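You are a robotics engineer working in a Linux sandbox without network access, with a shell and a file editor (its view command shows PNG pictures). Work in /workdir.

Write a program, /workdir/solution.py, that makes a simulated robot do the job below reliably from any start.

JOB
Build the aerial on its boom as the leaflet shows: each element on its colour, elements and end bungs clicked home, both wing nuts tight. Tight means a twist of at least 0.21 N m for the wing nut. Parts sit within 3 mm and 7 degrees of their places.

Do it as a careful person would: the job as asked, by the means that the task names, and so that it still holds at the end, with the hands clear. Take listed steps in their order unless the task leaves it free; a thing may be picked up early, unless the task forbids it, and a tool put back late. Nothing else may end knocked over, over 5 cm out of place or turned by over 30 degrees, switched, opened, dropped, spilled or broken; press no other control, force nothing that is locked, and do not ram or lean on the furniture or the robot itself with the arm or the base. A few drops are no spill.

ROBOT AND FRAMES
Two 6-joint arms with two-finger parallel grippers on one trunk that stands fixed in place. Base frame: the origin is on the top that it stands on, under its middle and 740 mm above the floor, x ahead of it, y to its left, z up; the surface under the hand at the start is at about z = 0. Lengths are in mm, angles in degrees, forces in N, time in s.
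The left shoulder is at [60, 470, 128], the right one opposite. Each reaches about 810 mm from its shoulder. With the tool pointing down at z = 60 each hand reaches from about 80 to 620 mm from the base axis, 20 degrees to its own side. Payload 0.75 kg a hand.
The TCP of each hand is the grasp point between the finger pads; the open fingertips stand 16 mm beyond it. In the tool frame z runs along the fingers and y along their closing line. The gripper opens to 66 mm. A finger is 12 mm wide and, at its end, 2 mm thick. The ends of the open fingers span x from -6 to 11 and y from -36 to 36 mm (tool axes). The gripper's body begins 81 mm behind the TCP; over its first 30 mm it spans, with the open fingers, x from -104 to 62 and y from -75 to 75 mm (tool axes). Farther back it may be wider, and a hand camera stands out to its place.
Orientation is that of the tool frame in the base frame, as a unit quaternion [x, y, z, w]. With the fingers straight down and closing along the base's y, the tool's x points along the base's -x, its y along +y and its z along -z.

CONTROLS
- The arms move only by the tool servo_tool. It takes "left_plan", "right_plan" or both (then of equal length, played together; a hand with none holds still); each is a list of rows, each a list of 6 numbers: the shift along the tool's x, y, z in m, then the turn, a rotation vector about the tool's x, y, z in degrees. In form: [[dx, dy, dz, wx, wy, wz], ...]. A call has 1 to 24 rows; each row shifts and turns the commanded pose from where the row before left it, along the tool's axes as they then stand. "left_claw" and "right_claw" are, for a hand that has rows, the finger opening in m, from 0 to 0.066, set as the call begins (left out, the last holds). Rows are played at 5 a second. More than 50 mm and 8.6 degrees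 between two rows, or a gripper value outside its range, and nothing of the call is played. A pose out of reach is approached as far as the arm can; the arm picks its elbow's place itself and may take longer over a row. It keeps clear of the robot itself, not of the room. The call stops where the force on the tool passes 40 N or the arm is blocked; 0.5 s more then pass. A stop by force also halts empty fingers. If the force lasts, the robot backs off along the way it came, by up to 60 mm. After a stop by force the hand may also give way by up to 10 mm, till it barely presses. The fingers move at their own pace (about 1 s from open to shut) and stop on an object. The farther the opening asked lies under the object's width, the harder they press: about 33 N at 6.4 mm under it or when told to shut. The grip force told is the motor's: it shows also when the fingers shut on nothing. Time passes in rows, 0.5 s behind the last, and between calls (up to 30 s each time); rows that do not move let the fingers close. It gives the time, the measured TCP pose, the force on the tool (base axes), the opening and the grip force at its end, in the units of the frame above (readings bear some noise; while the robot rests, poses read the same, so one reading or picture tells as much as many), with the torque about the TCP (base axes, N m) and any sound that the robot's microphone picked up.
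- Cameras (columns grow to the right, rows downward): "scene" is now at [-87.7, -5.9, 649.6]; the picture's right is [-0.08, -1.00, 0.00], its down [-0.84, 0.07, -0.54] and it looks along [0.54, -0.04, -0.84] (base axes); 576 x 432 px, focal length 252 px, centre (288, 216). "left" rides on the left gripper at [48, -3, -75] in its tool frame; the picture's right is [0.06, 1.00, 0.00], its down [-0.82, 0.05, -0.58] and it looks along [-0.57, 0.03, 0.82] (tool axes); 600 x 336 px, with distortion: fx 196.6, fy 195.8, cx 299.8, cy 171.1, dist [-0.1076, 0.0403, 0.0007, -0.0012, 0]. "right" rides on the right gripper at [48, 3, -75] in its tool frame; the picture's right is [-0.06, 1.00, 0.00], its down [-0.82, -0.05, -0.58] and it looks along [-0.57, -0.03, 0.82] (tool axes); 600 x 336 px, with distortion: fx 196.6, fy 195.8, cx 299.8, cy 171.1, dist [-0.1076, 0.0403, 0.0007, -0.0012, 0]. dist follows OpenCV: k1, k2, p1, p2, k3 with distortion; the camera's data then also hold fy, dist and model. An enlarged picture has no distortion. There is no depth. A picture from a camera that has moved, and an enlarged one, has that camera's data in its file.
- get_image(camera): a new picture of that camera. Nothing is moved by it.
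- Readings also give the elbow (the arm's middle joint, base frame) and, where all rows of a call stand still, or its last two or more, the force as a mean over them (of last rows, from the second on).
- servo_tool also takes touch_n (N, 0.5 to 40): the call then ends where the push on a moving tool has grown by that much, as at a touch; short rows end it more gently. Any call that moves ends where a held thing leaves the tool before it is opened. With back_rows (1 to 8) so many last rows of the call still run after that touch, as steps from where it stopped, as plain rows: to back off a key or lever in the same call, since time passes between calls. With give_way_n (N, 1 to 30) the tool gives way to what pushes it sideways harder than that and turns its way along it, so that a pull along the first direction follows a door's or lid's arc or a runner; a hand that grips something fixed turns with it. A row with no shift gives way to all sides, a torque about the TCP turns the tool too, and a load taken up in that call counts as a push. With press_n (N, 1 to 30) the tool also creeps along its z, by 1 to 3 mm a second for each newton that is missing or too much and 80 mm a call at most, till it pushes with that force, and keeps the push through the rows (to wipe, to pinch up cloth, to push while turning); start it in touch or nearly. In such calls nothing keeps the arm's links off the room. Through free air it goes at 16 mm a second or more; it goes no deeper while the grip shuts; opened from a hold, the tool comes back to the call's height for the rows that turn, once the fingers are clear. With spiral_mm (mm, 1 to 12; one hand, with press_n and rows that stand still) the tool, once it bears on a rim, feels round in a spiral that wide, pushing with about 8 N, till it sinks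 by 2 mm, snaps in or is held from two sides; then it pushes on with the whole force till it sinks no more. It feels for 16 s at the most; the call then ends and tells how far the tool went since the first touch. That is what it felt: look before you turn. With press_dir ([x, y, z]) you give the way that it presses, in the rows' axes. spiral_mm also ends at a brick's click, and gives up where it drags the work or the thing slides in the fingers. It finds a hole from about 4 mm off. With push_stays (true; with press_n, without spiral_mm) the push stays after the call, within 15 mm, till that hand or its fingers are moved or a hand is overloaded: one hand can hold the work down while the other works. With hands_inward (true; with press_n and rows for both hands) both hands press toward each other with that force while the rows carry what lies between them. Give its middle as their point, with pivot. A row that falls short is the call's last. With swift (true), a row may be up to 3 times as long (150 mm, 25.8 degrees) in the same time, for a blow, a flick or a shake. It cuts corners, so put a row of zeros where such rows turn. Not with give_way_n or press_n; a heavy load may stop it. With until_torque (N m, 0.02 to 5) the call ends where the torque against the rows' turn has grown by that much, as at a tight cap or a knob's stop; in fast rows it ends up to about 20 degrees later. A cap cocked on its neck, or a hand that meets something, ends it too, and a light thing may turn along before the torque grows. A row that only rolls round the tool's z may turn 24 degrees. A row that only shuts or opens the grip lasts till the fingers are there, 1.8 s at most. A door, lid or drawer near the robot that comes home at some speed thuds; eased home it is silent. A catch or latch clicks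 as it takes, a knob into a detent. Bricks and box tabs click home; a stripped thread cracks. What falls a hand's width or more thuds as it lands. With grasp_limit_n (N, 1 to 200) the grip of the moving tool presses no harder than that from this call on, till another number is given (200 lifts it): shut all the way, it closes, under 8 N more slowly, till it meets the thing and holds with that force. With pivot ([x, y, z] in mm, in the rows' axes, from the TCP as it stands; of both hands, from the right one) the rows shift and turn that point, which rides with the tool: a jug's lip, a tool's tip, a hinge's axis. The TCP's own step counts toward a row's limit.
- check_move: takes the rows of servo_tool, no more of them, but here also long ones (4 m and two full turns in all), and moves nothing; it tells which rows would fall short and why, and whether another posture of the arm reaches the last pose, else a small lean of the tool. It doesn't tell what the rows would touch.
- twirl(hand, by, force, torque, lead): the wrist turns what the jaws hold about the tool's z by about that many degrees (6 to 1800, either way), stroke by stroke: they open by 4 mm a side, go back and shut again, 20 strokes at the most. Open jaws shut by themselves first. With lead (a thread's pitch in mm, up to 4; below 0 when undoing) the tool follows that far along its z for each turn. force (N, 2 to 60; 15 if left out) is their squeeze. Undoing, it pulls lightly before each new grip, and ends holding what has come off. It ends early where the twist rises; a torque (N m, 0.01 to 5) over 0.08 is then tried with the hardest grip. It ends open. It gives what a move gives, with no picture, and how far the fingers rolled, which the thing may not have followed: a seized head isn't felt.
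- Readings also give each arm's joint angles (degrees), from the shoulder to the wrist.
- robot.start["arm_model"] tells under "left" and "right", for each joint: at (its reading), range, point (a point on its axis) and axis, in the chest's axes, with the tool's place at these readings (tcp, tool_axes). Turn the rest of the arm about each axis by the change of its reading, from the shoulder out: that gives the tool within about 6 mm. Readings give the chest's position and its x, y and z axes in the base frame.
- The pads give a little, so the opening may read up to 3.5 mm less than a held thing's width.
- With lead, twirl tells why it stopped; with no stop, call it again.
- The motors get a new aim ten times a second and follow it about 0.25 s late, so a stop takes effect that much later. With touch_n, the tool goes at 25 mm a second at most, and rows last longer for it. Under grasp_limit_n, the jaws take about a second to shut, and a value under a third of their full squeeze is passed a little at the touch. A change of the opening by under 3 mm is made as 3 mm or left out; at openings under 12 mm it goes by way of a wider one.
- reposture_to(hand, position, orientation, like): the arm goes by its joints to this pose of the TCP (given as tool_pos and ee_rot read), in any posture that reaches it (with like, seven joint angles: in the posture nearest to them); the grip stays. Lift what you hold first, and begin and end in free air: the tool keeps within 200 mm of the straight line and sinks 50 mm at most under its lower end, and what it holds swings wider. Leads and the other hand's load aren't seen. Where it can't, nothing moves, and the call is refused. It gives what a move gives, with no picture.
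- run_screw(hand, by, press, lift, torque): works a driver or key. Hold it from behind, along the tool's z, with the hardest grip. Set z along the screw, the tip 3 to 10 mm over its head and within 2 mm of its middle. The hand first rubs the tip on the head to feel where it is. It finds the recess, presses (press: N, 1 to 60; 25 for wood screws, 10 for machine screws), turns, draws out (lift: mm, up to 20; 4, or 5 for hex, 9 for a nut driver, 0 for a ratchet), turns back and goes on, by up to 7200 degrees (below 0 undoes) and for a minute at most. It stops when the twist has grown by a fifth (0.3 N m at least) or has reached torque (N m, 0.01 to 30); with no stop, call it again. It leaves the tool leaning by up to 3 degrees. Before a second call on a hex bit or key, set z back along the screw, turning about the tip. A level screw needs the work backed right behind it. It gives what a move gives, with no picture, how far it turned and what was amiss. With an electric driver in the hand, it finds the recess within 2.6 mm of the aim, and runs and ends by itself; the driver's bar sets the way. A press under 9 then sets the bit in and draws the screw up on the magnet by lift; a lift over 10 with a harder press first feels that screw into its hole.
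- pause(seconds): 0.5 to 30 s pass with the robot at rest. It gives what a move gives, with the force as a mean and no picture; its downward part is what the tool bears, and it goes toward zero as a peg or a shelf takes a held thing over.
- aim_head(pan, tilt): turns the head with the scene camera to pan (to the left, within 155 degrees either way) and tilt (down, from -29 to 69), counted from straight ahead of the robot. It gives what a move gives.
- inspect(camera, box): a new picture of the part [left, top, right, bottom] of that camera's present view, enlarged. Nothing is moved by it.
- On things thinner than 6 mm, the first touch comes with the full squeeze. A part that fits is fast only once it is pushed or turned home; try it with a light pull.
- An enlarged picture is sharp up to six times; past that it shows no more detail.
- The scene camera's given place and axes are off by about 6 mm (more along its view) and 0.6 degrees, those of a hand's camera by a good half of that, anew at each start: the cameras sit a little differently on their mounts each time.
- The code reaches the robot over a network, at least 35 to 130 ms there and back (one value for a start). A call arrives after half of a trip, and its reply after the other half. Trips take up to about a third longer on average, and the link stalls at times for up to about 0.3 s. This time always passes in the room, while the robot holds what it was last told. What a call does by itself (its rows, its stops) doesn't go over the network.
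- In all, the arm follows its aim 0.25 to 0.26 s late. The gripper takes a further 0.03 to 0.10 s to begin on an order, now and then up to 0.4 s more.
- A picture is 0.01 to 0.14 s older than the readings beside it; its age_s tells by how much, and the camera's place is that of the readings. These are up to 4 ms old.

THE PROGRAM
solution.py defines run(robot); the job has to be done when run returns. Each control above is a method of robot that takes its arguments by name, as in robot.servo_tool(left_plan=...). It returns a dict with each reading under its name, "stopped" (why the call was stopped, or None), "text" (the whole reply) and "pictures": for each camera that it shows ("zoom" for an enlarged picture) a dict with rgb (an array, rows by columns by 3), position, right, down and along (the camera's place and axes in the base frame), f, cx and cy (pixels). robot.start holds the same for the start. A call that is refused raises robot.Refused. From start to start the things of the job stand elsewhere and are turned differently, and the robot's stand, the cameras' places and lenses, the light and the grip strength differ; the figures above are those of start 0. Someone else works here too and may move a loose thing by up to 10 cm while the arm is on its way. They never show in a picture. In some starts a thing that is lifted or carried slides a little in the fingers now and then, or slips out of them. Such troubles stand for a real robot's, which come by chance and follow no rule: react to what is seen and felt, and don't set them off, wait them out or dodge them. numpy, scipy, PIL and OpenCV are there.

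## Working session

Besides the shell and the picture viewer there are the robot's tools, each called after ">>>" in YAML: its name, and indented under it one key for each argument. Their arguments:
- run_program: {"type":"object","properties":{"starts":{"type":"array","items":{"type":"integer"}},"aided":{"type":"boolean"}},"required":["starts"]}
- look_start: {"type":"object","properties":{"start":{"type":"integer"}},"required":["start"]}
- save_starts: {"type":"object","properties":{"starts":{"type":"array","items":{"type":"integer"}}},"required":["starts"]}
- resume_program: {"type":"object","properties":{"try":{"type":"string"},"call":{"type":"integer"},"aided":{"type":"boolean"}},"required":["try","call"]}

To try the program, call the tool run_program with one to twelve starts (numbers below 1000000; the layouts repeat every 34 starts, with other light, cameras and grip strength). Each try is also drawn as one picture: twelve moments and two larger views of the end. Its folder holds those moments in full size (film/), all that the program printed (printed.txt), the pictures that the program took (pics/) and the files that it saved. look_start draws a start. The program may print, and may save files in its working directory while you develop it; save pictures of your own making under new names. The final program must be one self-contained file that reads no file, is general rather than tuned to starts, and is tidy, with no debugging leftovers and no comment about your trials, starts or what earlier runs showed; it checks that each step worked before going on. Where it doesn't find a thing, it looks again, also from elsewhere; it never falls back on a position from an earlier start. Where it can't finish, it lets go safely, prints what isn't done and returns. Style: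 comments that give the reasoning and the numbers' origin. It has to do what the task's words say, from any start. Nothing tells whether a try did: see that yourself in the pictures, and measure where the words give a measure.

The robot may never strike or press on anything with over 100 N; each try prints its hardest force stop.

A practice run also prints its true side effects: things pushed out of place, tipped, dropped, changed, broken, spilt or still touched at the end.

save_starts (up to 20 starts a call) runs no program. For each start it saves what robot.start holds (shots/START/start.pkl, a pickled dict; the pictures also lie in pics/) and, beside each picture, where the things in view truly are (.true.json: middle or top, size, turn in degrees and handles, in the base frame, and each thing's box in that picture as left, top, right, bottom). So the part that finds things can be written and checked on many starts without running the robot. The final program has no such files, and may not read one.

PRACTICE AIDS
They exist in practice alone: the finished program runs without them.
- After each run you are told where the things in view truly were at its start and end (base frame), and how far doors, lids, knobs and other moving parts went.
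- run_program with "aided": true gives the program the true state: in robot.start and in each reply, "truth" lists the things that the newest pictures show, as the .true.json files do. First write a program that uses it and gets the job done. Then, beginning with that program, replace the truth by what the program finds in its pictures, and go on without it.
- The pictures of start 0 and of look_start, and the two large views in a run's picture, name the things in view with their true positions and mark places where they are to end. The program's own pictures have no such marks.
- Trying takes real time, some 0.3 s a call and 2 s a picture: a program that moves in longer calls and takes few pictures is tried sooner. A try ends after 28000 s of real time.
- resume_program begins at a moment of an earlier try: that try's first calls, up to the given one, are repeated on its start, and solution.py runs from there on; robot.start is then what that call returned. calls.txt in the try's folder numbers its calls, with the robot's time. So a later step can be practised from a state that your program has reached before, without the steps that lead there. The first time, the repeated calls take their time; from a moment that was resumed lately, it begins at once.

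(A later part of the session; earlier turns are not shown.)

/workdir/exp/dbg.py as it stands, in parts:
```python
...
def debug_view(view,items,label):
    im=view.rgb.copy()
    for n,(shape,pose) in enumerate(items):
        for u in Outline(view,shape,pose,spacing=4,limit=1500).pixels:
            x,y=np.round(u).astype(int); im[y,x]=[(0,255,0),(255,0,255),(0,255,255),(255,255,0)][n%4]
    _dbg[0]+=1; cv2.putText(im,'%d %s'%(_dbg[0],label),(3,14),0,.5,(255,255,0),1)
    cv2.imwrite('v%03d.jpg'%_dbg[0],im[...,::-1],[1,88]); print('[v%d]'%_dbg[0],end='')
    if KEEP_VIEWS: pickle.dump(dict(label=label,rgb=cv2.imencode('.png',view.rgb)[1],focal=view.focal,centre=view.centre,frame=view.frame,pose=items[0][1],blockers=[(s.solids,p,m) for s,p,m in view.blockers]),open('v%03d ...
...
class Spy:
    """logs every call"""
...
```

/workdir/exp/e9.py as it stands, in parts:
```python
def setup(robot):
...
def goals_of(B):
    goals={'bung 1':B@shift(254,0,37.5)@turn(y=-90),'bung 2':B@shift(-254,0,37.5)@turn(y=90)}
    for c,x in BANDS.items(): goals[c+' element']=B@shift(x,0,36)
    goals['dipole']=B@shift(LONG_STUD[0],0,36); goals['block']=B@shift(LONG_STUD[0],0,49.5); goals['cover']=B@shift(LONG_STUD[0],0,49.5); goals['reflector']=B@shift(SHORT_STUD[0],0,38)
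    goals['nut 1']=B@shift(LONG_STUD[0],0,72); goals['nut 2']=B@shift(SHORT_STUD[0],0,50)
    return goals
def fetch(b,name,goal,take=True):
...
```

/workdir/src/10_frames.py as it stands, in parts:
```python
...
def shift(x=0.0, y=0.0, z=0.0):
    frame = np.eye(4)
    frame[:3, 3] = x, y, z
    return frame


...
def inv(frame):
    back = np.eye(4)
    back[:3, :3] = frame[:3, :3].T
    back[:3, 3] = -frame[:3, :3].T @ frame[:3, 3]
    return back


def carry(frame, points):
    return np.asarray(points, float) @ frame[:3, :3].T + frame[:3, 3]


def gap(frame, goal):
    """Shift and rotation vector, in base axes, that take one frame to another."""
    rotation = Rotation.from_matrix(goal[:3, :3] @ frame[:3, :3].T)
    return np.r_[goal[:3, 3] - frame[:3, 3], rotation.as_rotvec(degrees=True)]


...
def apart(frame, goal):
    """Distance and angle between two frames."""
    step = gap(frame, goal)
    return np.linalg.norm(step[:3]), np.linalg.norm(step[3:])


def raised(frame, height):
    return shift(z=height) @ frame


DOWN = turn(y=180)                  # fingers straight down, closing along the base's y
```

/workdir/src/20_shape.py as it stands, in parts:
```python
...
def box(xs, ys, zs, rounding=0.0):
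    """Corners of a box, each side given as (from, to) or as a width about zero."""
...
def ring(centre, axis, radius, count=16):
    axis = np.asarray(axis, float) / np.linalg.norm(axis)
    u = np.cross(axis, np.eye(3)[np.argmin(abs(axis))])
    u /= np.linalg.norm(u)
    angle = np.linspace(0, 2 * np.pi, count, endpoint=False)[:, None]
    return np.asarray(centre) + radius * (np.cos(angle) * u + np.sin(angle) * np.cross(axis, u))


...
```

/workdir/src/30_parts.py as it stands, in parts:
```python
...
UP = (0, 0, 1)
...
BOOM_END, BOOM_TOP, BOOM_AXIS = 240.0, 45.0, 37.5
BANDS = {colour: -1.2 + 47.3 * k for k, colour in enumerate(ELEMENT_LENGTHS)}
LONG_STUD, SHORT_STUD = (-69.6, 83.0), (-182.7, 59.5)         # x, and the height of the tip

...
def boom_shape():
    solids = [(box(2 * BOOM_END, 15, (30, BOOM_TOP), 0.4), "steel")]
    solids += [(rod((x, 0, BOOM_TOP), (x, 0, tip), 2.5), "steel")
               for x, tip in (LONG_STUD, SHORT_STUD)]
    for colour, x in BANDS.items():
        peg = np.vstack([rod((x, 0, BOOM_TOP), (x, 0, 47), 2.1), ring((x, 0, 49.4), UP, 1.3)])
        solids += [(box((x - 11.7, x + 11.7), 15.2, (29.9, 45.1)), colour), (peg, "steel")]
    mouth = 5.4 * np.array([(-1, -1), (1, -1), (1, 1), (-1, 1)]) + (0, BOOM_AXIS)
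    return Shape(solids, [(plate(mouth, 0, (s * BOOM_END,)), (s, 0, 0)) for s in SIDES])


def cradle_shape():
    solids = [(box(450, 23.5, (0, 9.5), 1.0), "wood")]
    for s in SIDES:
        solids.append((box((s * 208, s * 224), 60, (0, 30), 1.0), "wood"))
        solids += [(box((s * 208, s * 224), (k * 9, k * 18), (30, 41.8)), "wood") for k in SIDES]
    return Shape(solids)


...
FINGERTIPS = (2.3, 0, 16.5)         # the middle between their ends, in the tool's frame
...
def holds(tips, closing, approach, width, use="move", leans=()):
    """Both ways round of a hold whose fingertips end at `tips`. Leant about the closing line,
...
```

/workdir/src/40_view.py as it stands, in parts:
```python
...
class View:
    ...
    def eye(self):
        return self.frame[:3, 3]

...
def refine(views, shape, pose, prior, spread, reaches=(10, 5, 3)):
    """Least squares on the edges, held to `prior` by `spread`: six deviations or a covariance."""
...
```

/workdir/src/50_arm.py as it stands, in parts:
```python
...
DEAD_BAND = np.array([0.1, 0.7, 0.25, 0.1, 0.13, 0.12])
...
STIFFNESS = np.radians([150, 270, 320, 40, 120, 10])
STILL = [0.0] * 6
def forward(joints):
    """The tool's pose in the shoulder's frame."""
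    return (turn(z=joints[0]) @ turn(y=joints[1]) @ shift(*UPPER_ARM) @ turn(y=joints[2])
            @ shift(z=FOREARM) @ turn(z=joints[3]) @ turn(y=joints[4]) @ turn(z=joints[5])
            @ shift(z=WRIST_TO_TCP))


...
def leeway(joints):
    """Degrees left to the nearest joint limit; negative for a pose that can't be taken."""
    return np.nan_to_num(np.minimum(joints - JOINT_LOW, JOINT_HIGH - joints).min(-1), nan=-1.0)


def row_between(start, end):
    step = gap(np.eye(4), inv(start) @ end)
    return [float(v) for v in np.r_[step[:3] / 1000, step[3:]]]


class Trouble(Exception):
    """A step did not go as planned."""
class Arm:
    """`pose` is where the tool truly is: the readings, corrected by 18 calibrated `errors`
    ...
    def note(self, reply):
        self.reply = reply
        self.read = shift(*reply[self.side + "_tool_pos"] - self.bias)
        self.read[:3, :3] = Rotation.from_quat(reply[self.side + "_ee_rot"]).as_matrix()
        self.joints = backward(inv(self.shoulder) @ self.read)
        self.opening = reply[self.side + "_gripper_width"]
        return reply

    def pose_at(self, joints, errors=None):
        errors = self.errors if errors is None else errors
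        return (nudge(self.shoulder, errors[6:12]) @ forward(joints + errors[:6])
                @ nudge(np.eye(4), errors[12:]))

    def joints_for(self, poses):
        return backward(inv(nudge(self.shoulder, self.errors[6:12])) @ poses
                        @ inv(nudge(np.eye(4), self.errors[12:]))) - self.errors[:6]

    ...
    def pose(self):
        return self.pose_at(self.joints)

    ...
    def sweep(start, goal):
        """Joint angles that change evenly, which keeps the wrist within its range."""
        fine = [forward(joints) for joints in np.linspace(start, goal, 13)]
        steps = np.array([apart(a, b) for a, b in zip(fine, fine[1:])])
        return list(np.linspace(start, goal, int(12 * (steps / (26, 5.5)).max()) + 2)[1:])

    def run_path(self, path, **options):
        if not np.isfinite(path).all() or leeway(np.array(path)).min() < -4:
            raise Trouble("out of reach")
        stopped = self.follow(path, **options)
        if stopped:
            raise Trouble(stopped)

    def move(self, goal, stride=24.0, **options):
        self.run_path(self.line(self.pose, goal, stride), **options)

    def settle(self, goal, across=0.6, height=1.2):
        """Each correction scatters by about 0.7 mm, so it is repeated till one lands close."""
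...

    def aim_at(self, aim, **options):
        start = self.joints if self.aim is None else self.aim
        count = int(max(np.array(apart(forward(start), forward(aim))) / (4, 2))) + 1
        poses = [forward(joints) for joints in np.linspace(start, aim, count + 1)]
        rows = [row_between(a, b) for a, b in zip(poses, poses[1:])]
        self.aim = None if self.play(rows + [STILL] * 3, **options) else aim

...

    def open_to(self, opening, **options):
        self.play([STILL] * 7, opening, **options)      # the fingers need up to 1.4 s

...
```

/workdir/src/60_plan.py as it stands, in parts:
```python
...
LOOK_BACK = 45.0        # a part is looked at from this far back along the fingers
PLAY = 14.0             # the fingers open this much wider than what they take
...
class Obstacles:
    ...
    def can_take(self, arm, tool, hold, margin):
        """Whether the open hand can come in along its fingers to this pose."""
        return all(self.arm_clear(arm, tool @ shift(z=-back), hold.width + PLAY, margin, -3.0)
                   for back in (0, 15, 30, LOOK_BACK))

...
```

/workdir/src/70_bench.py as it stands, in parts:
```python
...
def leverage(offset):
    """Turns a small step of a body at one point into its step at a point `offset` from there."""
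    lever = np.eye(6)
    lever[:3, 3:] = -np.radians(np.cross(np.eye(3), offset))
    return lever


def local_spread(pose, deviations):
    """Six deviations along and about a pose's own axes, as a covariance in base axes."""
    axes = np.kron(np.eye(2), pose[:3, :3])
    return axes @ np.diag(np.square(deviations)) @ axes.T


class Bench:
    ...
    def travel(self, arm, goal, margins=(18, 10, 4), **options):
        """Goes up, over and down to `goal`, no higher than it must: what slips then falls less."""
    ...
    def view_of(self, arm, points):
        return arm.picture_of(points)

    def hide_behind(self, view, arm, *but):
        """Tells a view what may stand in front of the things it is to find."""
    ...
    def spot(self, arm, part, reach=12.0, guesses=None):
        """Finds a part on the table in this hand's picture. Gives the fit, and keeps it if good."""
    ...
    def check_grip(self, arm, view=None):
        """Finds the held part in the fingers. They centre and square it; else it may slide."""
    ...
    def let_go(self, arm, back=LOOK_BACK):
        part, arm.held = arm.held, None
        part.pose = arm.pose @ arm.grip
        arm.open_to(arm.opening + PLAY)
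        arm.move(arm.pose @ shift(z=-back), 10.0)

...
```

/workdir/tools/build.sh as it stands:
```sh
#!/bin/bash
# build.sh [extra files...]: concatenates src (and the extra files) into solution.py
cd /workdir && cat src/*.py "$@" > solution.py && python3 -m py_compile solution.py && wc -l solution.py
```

View /tmp/s.png

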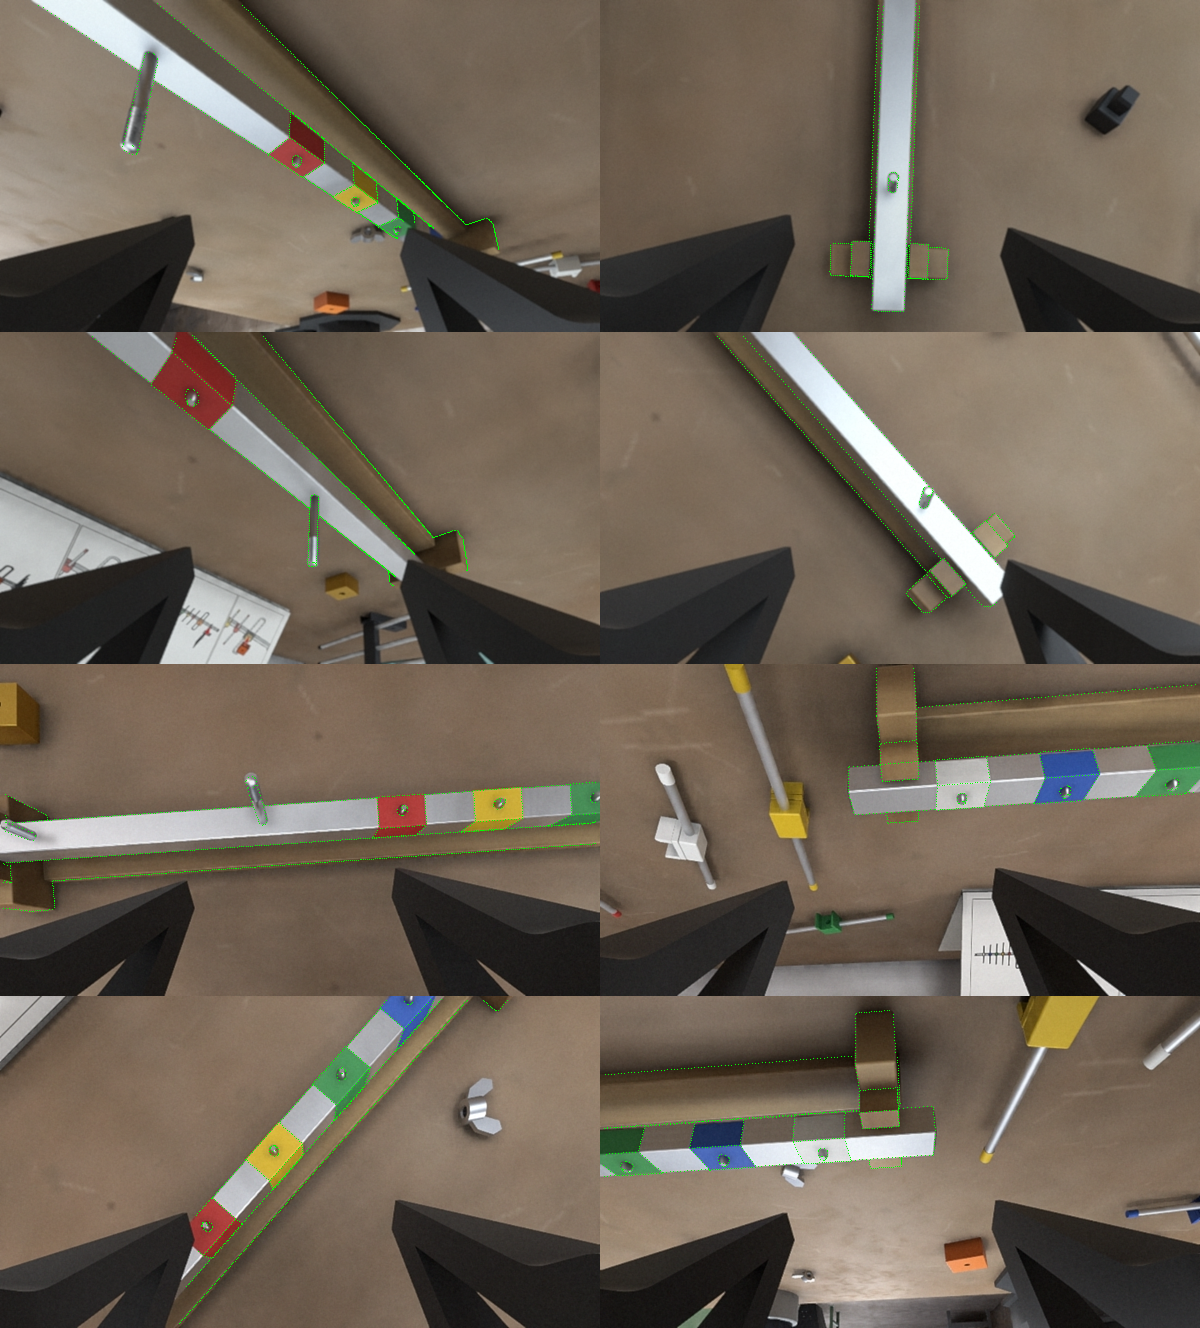

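```bash
cd /workdir; python3 - <<'E'
p='/workdir/src/30_parts.py'; s=open(p).read()
s=s.replace("-1.2 + 47.3 * k","-1.0 + 47.25 * k").replace("(-69.6, 83.0), (-182.7, 59.5)","(-69.4, 83.0), (-183.2, 60.0)").replace("(x, 0, tip), 2.5)","(x, 0, tip), 2.3)").replace("(30, 41.8)","(30, 42)").replace("UP, 1.3)])","UP, 1.3)])").replace("ring((x, 0, 49.4)","ring((x, 0, 49)")
open(p,'w').write(s)
p='/workdir/src/50_arm.py'; s=open(p).read()
a=s.index("    def aim_at("); b=s.index("    def open_to(")
s=s[:a]+'''    def aim_for(self, goal, force, torque=(0, 0, 0)):
        """The joints' aims that push toward `goal` with a force at the fingertips: each lies as
        far ahead as its joint gives under its share. An aim that is merely moved on along the
        push would slew the soft arm sideways by half of that way."""
        joints = self.joints_for(goal)
        tips = self.pose_at(joints) @ shift(*FINGERTIPS)
        rates = np.array([gap(tips, self.pose_at(joints + 0.01 * step) @ shift(*FINGERTIPS))
                          for step in np.eye(6)]) / 0.01
        give = (np.degrees(rates[:, :3] / 1000) @ force + rates[:, 3:] @ torque) / STIFFNESS
        return joints + give + np.clip(give, -DEAD_BAND, DEAD_BAND)

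    def push(self, goal, force):
        return strain({self: self.aim_for(goal, force)})

'''+s[b:]
s+='''

def strain(aims):
    """Moves the aims of one or both arms, in step, while they push. Gives the reply."""
    spans = {arm: (arm.joints if arm.aim is None else arm.aim, aim) for arm, aim in aims.items()}
    count = 1 + int(max(max(np.array(apart(forward(start), forward(aim))) / (4, 2))
                        for start, aim in spans.values()))
    plans = {}
    for arm, span in spans.items():
        poses = [forward(joints) for joints in np.linspace(*span, min(count, 21) + 1)]
        plans[arm.side + "_plan"] = [row_between(*pair) for pair in zip(poses, poses[1:])] + [STILL] * 3
    reply = next(iter(aims)).robot.servo_tool(**plans)
    for arm, aim in aims.items():
        arm.note(reply)
        arm.aim = None if reply["stopped"] else aim     # a stop puts the aim where the arm is
    return reply


def ease(*arms):
    """Ends a push. An arm springs back a little as it is relieved, so its aim follows twice."""
    for _ in range(2):
        if any(arm.aim is not None for arm in arms):
            strain({arm: arm.joints for arm in arms})
    for arm in arms:
        arm.aim = None
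'''
open(p,'w').write(s)
E
cat > src/80_fit.py <<'E'


# ---------------------------------------------------------------------------------------------
# Fitting the parts to the boom, which lies loose in its cradle and slides along it at 1 N
# ---------------------------------------------------------------------------------------------

# Places tried for a hole that has 0.8 mm of play on its stud: the aim, then two rings round it.
PECKS = [np.zeros(3), *ring((0, 0, 0), UP, 1.2, 6), *ring((0, 0, 0), UP, 2.4, 12)]
PUSHES = (4, 10, 15, 20, 24, 27, 30)        # N; push fits go home at 5 to about 25


def snapped(reply):
    return any(word in reply.get("heard", "") for word in ("snap", "click"))


class Fitter(Bench):

    def slide_boom(self, way):
        self.boom.pose = self.boom.pose @ shift(x=way)
        for part in self.things.values():
            if part.seat is not None:
                part.pose = self.boom.pose @ part.seat

    def see_boom(self, arm, point, reach=8):
        """The boom's pose as this hand sees it round a point of it, true to 0.3 mm there."""
        guess = self.boom.pose
        view = self.view_of(arm, carry(guess, point + box(70 + 2 * reach, 50, (-20, 10))))
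        self.hide_behind(view, arm, self.boom)
        lever = leverage(guess[:3, :3] @ (self.boom.shape.middle - point))
        spread = lever @ local_spread(guess, (3, 3, 1.5, 0.5, 0.4, 0.5)) @ lever.T
        starts = [guess @ shift(x=x) for x in range(-reach, reach + 1, 4)]
        fit = max((refine([view], self.boom.shape, start, start, spread, (16, 8, 4, 3))
                   for start in starts), key=lambda fit: fit.support)
        debug_view(view, [(self.boom.shape, fit.pose)], 'boom %.2f' % fit.support); print('  boom', round(fit.support, 2), carry(inv(guess) @ fit.pose, point) - point, gap(guess, fit.pose)[3:]) #DBG
        if fit.support < 0.35:
            raise Trouble("the boom can't be made out")
        self.slide_boom((carry(inv(guess) @ fit.pose, point) - point)[0])
        return fit.pose

    def sight(self, arm, seat, tip):
        """Carries the held part over the peg or stud whose tip is at that height, and gives the
        seat's pose in the base frame. It is seen from 32 mm to one side, where the part does not
        hide it and the camera looks nearly straight down on it."""
        over = raised(seat, tip + 9 - seat[2, 3])
        tool = self.boom.pose @ over @ inv(arm.grip)
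        aside = tool[:3, :2] @ (-32, 8) * (1, 1, 0)
        self.travel(arm, shift(*aside) @ tool)
        self.check_grip(arm)
        boom = self.see_boom(arm, np.array([seat[0, 3], 0, tip]))
        arm.move(boom @ over @ inv(arm.grip), 8.0)
        return boom @ seat

    def peck(self, arm, place, entry, depth):
        """Lowers the held part from just over where it meets the boom, `entry` above its place,
        till it has gone `depth` past that. Gives the place at which it did."""
        for offset in PECKS:
            tool = shift(*offset) @ place @ inv(arm.grip)
            arm.move(raised(tool, entry + 3), 4.0)
            arm.settle(raised(tool, entry + 3), 0.45, 1.2)
            arm.move(raised(tool, entry - depth - 4), 2.0)
            print('  peck', offset, gap(tool, arm.pose), 'past entry', entry - gap(tool, arm.pose)[2], arm.reply[arm.side + '_wrist_force']) #DBG
            if arm.pose[2, 3] > tool[2, 3] + entry - depth:
                arm.push(raised(tool, entry - depth - 4), -3 * Z)
                ease(arm)
                print('   push', gap(tool, arm.pose)) #DBG
            if arm.pose[2, 3] < tool[2, 3] + entry - depth:
                return shift(*offset) @ place
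        raise Trouble("the %s does not go on" % arm.held.name)

    def clip_on(self, arm, seat):
        """An element's legs meet the boom 9 mm over its seat and its peg 4 mm over it."""
        place = self.sight(arm, seat, 49)
        tool = place @ inv(arm.grip)
        arm.move(raised(tool, 12), 4.0)
        arm.settle(raised(tool, 12), 0.5, 1.2)
        arm.move(tool, 2.0)
        for force in PUSHES:
            reply = arm.push(tool, -force * Z)
            print('  push', force, gap(tool, arm.pose), reply[arm.side + '_wrist_force'], reply.get('heard')) #DBG
            if snapped(reply) or reply["stopped"]:
                break
        ease(arm)
        return snapped(reply)

    def slip_on(self, arm, seat, tip, roof):
        """Lowers a part over a stud; `roof` is the height in the part at which its hole begins."""
        place = self.peck(arm, self.sight(arm, seat, tip), tip - roof - seat[2, 3], 4)
        tool = place @ inv(arm.grip)
        arm.move(tool, 3.0)
        print('  down', gap(tool, arm.pose)) #DBG
        arm.push(tool, -4 * Z)
        print('  push', gap(tool, arm.pose)) #DBG
        ease(arm)

    def hold_boom(self, arm, busy):
        """Grips the boom from above, as near to the other hand's work as their bodies allow."""
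        obstacles = self.obstacles(self.boom, self.cradle)
        side = -np.sign(busy)
        grips = [(x, hold) for x in (120, 150, 95, 30, 0, 180, -30)
                 for hold in holds((side * x, 0, 33), Y, -Z, 15, leans=(15, -15))]
        for x, hold in sorted(grips, key=lambda grip: grip[1].use == "free"):
            tool = self.boom.pose @ hold.tool
            if leeway(arm.joints_for(tool)) > 8 and obstacles.can_take(arm, tool, hold, 6):
                break
        else:
            raise Trouble("the %s hand can't get at the boom" % arm.side)
        self.travel(arm, tool @ shift(z=-30), opening=15 + PLAY)
        tool = self.see_boom(arm, np.array([side * x, 0, BOOM_TOP])) @ hold.tool
        arm.move(tool, 8.0)
        arm.settle(tool, 0.5, 1.5)
        arm.open_to(0)
        if not 10 < arm.opening < 18:
            raise Trouble("the %s hand missed the boom" % arm.side)

    def plug_in(self, arm, helper, seat):
        """The helper holds the boom against the push. The spigot is 10 mm long."""
        inward = self.boom.pose[:3, :3] @ seat[:3, 2]
        end = np.array([np.sign(seat[0, 3]) * BOOM_END, 0, BOOM_AXIS])
        self.travel(arm, shift(*-22 * inward + 6 * Z) @ self.boom.pose @ seat @ inv(arm.grip))
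        self.hold_boom(helper, end[0])
        arm.note(helper.reply)
        self.check_grip(arm)
        for back in (20, 13):
            tool = self.see_boom(arm, end, 8 if back > 15 else 0) @ seat @ inv(arm.grip)
            arm.move(shift(*-back * inward) @ tool, 4.0)
            arm.settle(shift(*-back * inward) @ tool, 0.5, 0.6)
        arm.move(shift(*-5 * inward) @ tool, 1.5)
        print('  in', gap(tool, arm.pose)) #DBG
        helper.note(arm.reply)
        brace = helper.pose
        for force in PUSHES:
            reply = strain({arm: arm.aim_for(tool, force * inward),
                            helper: helper.aim_for(brace, -force * inward - 2 * Z)})
            print('  push', force, gap(tool, arm.pose), gap(brace, helper.pose), reply[arm.side + '_wrist_force'], reply[helper.side + '_wrist_force'], reply.get('heard')) #DBG
            if snapped(reply) or reply["stopped"]:
                break
        ease(arm, helper)
        self.slide_boom(gap(brace, helper.pose)[:3] @ self.boom.pose[:3, 0])
        helper.open_to(15 + PLAY)
        helper.move(helper.pose @ shift(z=-LOOK_BACK), 10.0)
        arm.note(helper.reply)
        return snapped(reply)
E
cat > exp/e13.py <<'E'
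def best_way(arm,p,goal):
    return max(p.kind.alike,key=lambda w:min(leeway(arm.joints_for(raised(goal@w@inv(arm.grip),40))),30)-1000*((goal@w@inv(arm.grip))[2,2]>-.8))
def tell(robot,*names,cam='scene'):
    r=robot.get_image(camera=cam); tr=r['truth']; tr=tr['things'] if isinstance(tr,dict) else tr
    for t in tr:
        if any(n in t['name'] for n in names): print('   TRUTH',t['name'],t['centre'],t['yaw'],t.get('tilt'),{k:v for k,v in t.items() if k not in('name','centre','yaw','tilt','box','size')})
def save_state(b,robot):
    pickle.dump(({k:(t.pose,t.seat) for k,t in b.things.items()},[(a.errors,a.mount,a.bias,a.nominal) for a in b.arms],robot.n),open('state%d.pkl'%robot.n,'wb')); print('STATE',robot.n)
def do(b,robot,name,key=None):
    goals=goals_of(np.eye(4)); key=key or name
    p=b.things[name]; arm,hold=fetch(b,name,b.boom.pose@goals[key]); local=goals[key]@best_way(arm,p,b.boom.pose@goals[key])
    if 'bung' in name: print(b.plug_in(arm,[a for a in b.arms if a is not arm][0],local))
    elif 'element' in name: print(b.clip_on(arm,local))
    else: b.slip_on(arm,local,*{'dipole':(83,9),'block':(83,0),'cover':(83,19),'reflector':(60,7)}[name])
    b.let_go(arm); p.pose=b.boom.pose@local; b.spot(arm,p,4); p.seat=local; b.slide_boom(0); tell(robot,'boom',name.split()[0]); save_state(b,robot)
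def run(robot):
    robot=Spy(robot); b=setup(robot)
    for a in (('bung 1','bung 2'),('bung 2','bung 1'),('dipole',),('block',),('cover',),('reflector',)):
        try: do(b,robot,*a)
        except Trouble as e: print('TROUBLE',a,e); return
E
tools/build.sh exp/dbg.py exp/truth.py exp/e9.py exp/e13.py
```

```text
1443 solution.py
```

>>> run_program:
  starts: [16]
  aided: true

```text
start 16: the program ran to its end; ended at 309 s after 136 calls; force stops 0; side effects: none; picture: runs/020_start16/film.png
truly, at the start (base frame, mm): loop dipole middle [166.0, 268.0, 9.0], turned -4.0 degrees; brass matching block middle [469.0, 215.0, 9.0], turned 87.0 degrees; orange rain cover middle [156.0, -302.0, 11.0], turned -71.0 degrees; three-rod reflector middle [493.0, 352.0, 42.0], turned -72.0 degrees; red element middle [463.0, -505.0, 9.0], turned -105.0 degrees; yellow element middle [362.0, -303.0, 12.0], turned -93.0 degrees; green element middle [595.0, -321.0, 9.0], turned 13.0 degrees; blue element middle [236.0, -508.0, 9.0], turned 9.0 degrees; white element middle [439.0, -384.0, 9.0], turned 68.0 degrees; wing nut middle [318.0, -162.0, 7.0], turned -38.0 degrees; wing nut middle [103.0, -97.0, 7.0], turned -141.0 degrees; black end bung middle [250.0, 110.0, 12.0], turned -123.0 degrees; black end bung middle [202.0, -23.0, 12.0], turned -108.0 degrees; aerial boom middle [378.0, -10.0, 56.0], turned -90.0 degrees; leaflet middle [656.0, 30.0, 133.0], turned -94.0 degrees
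truly, at the end (base frame, mm): loop dipole middle [166.0, 268.0, 9.0], turned -4.0 degrees; brass matching block middle [469.0, 215.0, 9.0], turned 87.0 degrees; orange rain cover middle [156.0, -302.0, 11.0], turned -71.0 degrees; three-rod reflector middle [493.0, 352.0, 42.0], turned -72.0 degrees; red element middle [463.0, -505.0, 9.0], turned -105.0 degrees; yellow element middle [362.0, -303.0, 12.0], turned -93.0 degrees; green element middle [595.0, -321.0, 9.0], turned 13.0 degrees; blue element middle [236.0, -508.0, 9.0], turned 9.0 degrees; white element middle [439.0, -384.0, 9.0], turned 68.0 degrees; wing nut middle [318.0, -162.0, 7.0], turned -38.0 degrees; wing nut middle [103.0, -97.0, 7.0], turned -141.0 degrees; black end bung middle [378.0, 231.0, 37.0], turned -128.0 degrees; black end bung middle [276.0, -45.0, 12.0], turned -104.0 degrees; aerial boom middle [378.0, -11.0, 56.0], turned -90.0 degrees; leaflet middle [656.0, 30.0, 133.0], turned -94.0 degrees
2,  0.6,  0.7, -0.2, -0.4, -0.2]), array([-0.4, -0.6, -0.1,  0.1, -0.3,  0.1]), array([-0.3, -0.1, -0.5, -0.2, -0.3,  0.1])] [True, True, True, True, True, True, True]
[v8][v9][v10][v11][v12][v13][v14]calib right [ 0.78 -0.52  0.44 -3.15  0.7  -0.43  2.9   5.48  1.46 -0.36  0.35  0.01  1.29 -0.46 -0.18 -0.13 -0.12 -0.  ] [array([-0.3, -0.3, -0.1,  0.7, -0.2, -0.3]), array([ 0.3,  1. , -0.1, -0.3,  0.3, -0.2]), array([-0.5,  0.2, -0.6, -0.1, -0.4, -0.1]), array([-0. , -0.5,  0.1, -0. , -0.2,  0. ]), array([ 0.7, -0. , -0.9,  0.3,  0.5,  0.2]), array([ 0. , -0. ,  1. ,  0.1,  0.6,  0.1]), array([-0.4, -0.7, -0.2,  0.2, -0.3, -0.2])] [True, True, True, True, True, True, True]
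bung 1 left 10 move [260. 142.]
[v15]  spot bung 1 0.82 [-1.32 -1.43 -0.82  0.25 -0.28 -0.48]
[v16]  spot bung 1 0.77 [ 0.3   0.04  0.23 -0.11  0.01 -0.07]
  closed 15.8 17 [-0.32  0.46 -0.36  0.15  0.06 -0.3 ]
[v17]  grip bung 1 0.77 [-0.87  0.11  0.17 -0.16  0.3   0.01] 15.8
[v18]  grip bung 1 0.75 [ 0.48  0.03 -0.59 -0.11  0.59 -0.06] 15.8
[v19]  spot bung 1 0.84 [ 0.42 -1.34 -0.59  0.38 -0.13 -1.16]
bung 1 left 0 mount mount
[v20]  spot bung 1 0.83 [ 0.1  -1.37 -0.55  0.08 -0.14  0.1 ]
[v21]  spot bung 1 0.83 [ 0.11  0.24  0.13 -0.03 -0.03 -0.12]
  closed 15.8 17 [-0.6   0.19 -0.02  0.3   0.03  0.08]
[v22]  grip bung 1 0.83 [-0.67  0.13  0.49  0.1  -0.34 -0.14] 15.8
[v23]  boom 0.83 [-0.21 -0.21  0.58] [ 0.2  -0.    0.07]
[v24]  grip bung 1 0.81 [ 0.37 -0.12 -0.48 -0.11 -1.18  0.19] 15.8
[v25]  boom 0.93 [-1.1  -0.08  0.75] [-0.01  0.03  0.  ]
[v26]  boom 0.89 [-0.7  -0.4   0.42] [-0.03  0.05  0.02]
  in [-0.83  7.75 -1.11  0.25  0.27  0.32]
  push 4 [ 0.88  4.27 -0.29  0.18  0.02  0.31] [ 0.12  0.01  0.22 -0.08 -0.09 -0.  ] [-4.5, 14.5, -3.0] [-0.2, -6.9, 6.8] None
  push 10 [ 0.8   2.37  0.33 -0.15  0.01  0.31] [ 0.1 -0.   0.4 -0.  -0.  -0. ] [-4.0, 20.8, -3.8] [-1.6, -15.9, 5.9] None
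  push 15 [ 0.22 -1.24  1.47 -0.81  0.31  0.47] [-0.01  0.2   0.77  0.16 -0.   -0.16] [-2.1, 25.1, -2.6] [-0.3, -20.9, 6.0] snap
True
[v27]  spot bung 1 0.89 [-0.21 -2.13 -1.35 -0.16  0.03  0.33]
   TRUTH black end bung [378.0, 231.0, 37.0] -128.0 91 {'foot_top_z': [29.0, 46.0]}
   TRUTH black end bung [202.0, -23.0, 12.0] -108.0 180 {'foot_top_z': [0.0, 24.0]}
   TRUTH aerial boom [378.0, -11.0, 56.0] -90.0 0 {'foot_top_z': [30.0, 83.0]}
STATE 130
bung 2 right 10 move [194. -10.]
[v28]  spot bung 2 0.01 [-6.41 -7.75 12.6  -0.01  0.   -0.03]
TROUBLE ('bung 2', 'bung 1') the bung 2 is not where it was
```

```bash
cd /workdir
sed -i "s/for a in (('bung 1','bung 2'),('bung 2','bung 1'),('dipole',),('block',),('cover',),('reflector',)):/for a in (('dipole',),('block',),('cover',),('reflector',)):/" exp/e13.py; tools/build.sh exp/dbg.py exp/truth.py exp/e9.py exp/e13.py
```

```text
1443 solution.py
```

>>> run_program:
  starts: [19]
  aided: true

```text
start 19: the program crashed; ended at 110 s after 50 calls; force stops 0; side effects: none; picture: runs/021_start19/film.png
truly, at the start (base frame, mm): loop dipole middle [464.0, 400.0, 9.0], turned 64.0 degrees; brass matching block middle [253.0, -204.0, 9.0], turned 33.0 degrees; orange rain cover middle [307.0, 139.0, 11.0], turned -49.0 degrees; three-rod reflector middle [291.0, 240.0, 42.0], turned 87.0 degrees; red element middle [376.0, -643.0, 9.0], turned 6.0 degrees; yellow element middle [382.0, -389.0, 9.0], turned 64.0 degrees; green element middle [332.0, -478.0, 9.0], turned -98.0 degrees; blue element middle [531.0, -588.0, 9.0], turned -165.0 degrees; white element middle [205.0, -473.0, 9.0], turned 15.0 degrees; wing nut middle [437.0, -275.0, 7.0], turned -111.0 degrees; wing nut middle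 [120.0, -277.0, 7.0], turned -94.0 degrees; black end bung middle [315.0, 29.0, 12.0], turned -74.0 degrees; black end bung middle [259.0, -69.0, 12.0], turned -64.0 degrees; aerial boom middle [378.0, -110.0, 56.0], turned -90.0 degrees; leaflet middle [623.0, -141.0, 133.0], turned -100.0 degrees
truly, at the end (base frame, mm): loop dipole middle [464.0, 400.0, 9.0], turned 64.0 degrees; brass matching block middle [253.0, -204.0, 9.0], turned 33.0 degrees; orange rain cover middle [307.0, 139.0, 11.0], turned -49.0 degrees; three-rod reflector middle [291.0, 240.0, 42.0], turned 87.0 degrees; red element middle [376.0, -643.0, 9.0], turned 6.0 degrees; yellow element middle [382.0, -389.0, 9.0], turned 64.0 degrees; green element middle [332.0, -478.0, 9.0], turned -98.0 degrees; blue element middle [531.0, -588.0, 9.0], turned -165.0 degrees; white element middle [205.0, -473.0, 9.0], turned 15.0 degrees; wing nut middle [437.0, -275.0, 7.0], turned -111.0 degrees; wing nut middle [120.0, -277.0, 7.0], turned -94.0 degrees; black end bung middle [315.0, 29.0, 12.0], turned -74.0 degrees; black end bung middle [259.0, -69.0, 12.0], turned -64.0 degrees; aerial boom middle [378.0, -110.0, 56.0], turned -90.0 degrees; leaflet middle [623.0, -141.0, 133.0], turned -100.0 degrees; tool block middle [368.0, 770.0, 35.0], turned 0.0 degrees
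red element 1 [0.52 0.69 0.11 0.11]
yellow element 1 [0.48 0.69 0.15 0.14]
green element 1 [0.44 0.62 0.11 0.1 ]
blue element 1 [0.47 0.71 0.14 0.14]
white element 1 [0.39 0.59 0.12 0.12]
nut 1 0 [0.59 0.17 0.25 0.21]
nut 2 0 [0.6  0.19 0.2  0.14]
[v1][v2][v3][v4][v5][v6][v7]calib left [-0.3  -0.14  0.01  1.85 -0.62  1.84 -2.69 -2.45  2.57  0.64  0.25 -0.    1.09 -0.22  0.38  0.18 -0.05  0.02] [array([-0.8,  0.6, -0.9, -0.4, -0.3,  0.1]), array([1.6, 1.5, 2.8, 0.1, 2. , 0. ]), array([-0.3, -0.5, -0.7,  0.1, -0.2, -0.1]), array([ 0. , -0.4, -0.1,  0.2, -0. ,  0.2]), array([ 0.2, -0.5, -0. ,  0.2,  0.1,  0.1]), array([ 0.1, -0.2,  1.1, -0.1,  0.3, -0. ]), array([-0.2, -0. ,  0.2,  0. , -0.3,  0.3])] [True, True, True, True, True, True, True]
Traceback (most recent call last):
  File "solution.py", line 1440, in run
    robot=Spy(robot); b=setup(robot)
                        ~~~~~^^^^^^^
  File "solution.py", line 1404, in setup
    for a in b.arms: b.calibrate(a)
                     ~~~~~~~~~~~^^^
  File "solution.py", line 1109, in calibrate
    self.travel(arm, tool, margins=(25, 18))
    ~~~~~~~~~~~^^^^^^^^^^^^^^^^^^^^^^^^^^^^^
  File "solution.py", line 1025, in travel
    raise Trouble("no clear way for the %s hand" % arm.side)
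<run_path>.Trouble: no clear way for the right hand
```

```bash
cd /workdir; cat > exp/e14.py <<'E'
def run(robot):
    arms=[Arm(robot,s) for s in('left','right')]
    for a in arms:
        a.note(robot.pause(seconds=.5)); a.run_path(a.sweep(a.joints,a.joints_for(shift(250,470*a.sign,300)@DOWN)))
    robot.aim_head(pan=-8,tilt=58)
    robot.get_image(camera='scene')
    for top in (90,200):
        for left in (40,150,260,370): robot.inspect(camera='scene',box=[left,top,left+192,top+144])
    robot.inspect(camera='scene',box=[150,30,400,218])
E
tools/build.sh exp/e14.py
```

```text
1338 solution.py
```

>>> run_program:
  starts: [0,2,3,4,5,7,8,9,10,11,12,13]
  aided: true

```text
start 0: the program ran to its end; ended at 15 s after 15 calls; force stops 0; side effects: none; picture: runs/022_start0/film.png
truly, at the start (base frame, mm): 
truly, at the end (base frame, mm):

start 2: the program ran to its end; ended at 13 s after 15 calls; force stops 0; side effects: none; picture: runs/022_start2/film.png
truly, at the start (base frame, mm): 
truly, at the end (base frame, mm):

start 3: the program ran to its end; ended at 14 s after 15 calls; force stops 0; side effects: none; picture: runs/022_start3/film.png
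truly, at the start (base frame, mm): 
truly, at the end (base frame, mm):

start 4: the program ran to its end; ended at 15 s after 15 calls; force stops 0; side effects: none; picture: runs/022_start4/film.png
truly, at the start (base frame, mm): 
truly, at the end (base frame, mm):

start 5: the program ran to its end; ended at 15 s after 16 calls; force stops 0; side effects: none; picture: runs/022_start5/film.png
truly, at the start (base frame, mm): 
truly, at the end (base frame, mm):

start 7: the program ran to its end; ended at 13 s after 15 calls; force stops 0; side effects: none; picture: runs/022_start7/film.png
truly, at the start (base frame, mm): 
truly, at the end (base frame, mm):

start 8: the program ran to its end; ended at 14 s after 16 calls; force stops 0; side effects: none; picture: runs/022_start8/film.png
truly, at the start (base frame, mm): 
truly, at the end (base frame, mm):

start 9: the program ran to its end; ended at 13 s after 15 calls; force stops 0; side effects: none; picture: runs/022_start9/film.png
truly, at the start (base frame, mm): 
truly, at the end (base frame, mm):

start 10: the program ran to its end; ended at 13 s after 15 calls; force stops 0; side effects: none; picture: runs/022_start10/film.png
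truly, at the start (base frame, mm): 
truly, at the end (base frame, mm):

start 11: the program ran to its end; ended at 13 s after 15 calls; force stops 0; side effects: none; picture: runs/022_start11/film.png
truly, at the start (base frame, mm): 
truly, at the end (base frame, mm):

start 12: the program ran to its end; ended at 13 s after 16 calls; force stops 0; side effects: none; picture: runs/022_start12/film.png
truly, at the start (base frame, mm): 
truly, at the end (base frame, mm):

start 13: the program ran to its end; ended at 14 s after 15 calls; force stops 0; side effects: none; picture: runs/022_start13/film.png
truly, at the start (base frame, mm): 
truly, at the end (base frame, mm):
```

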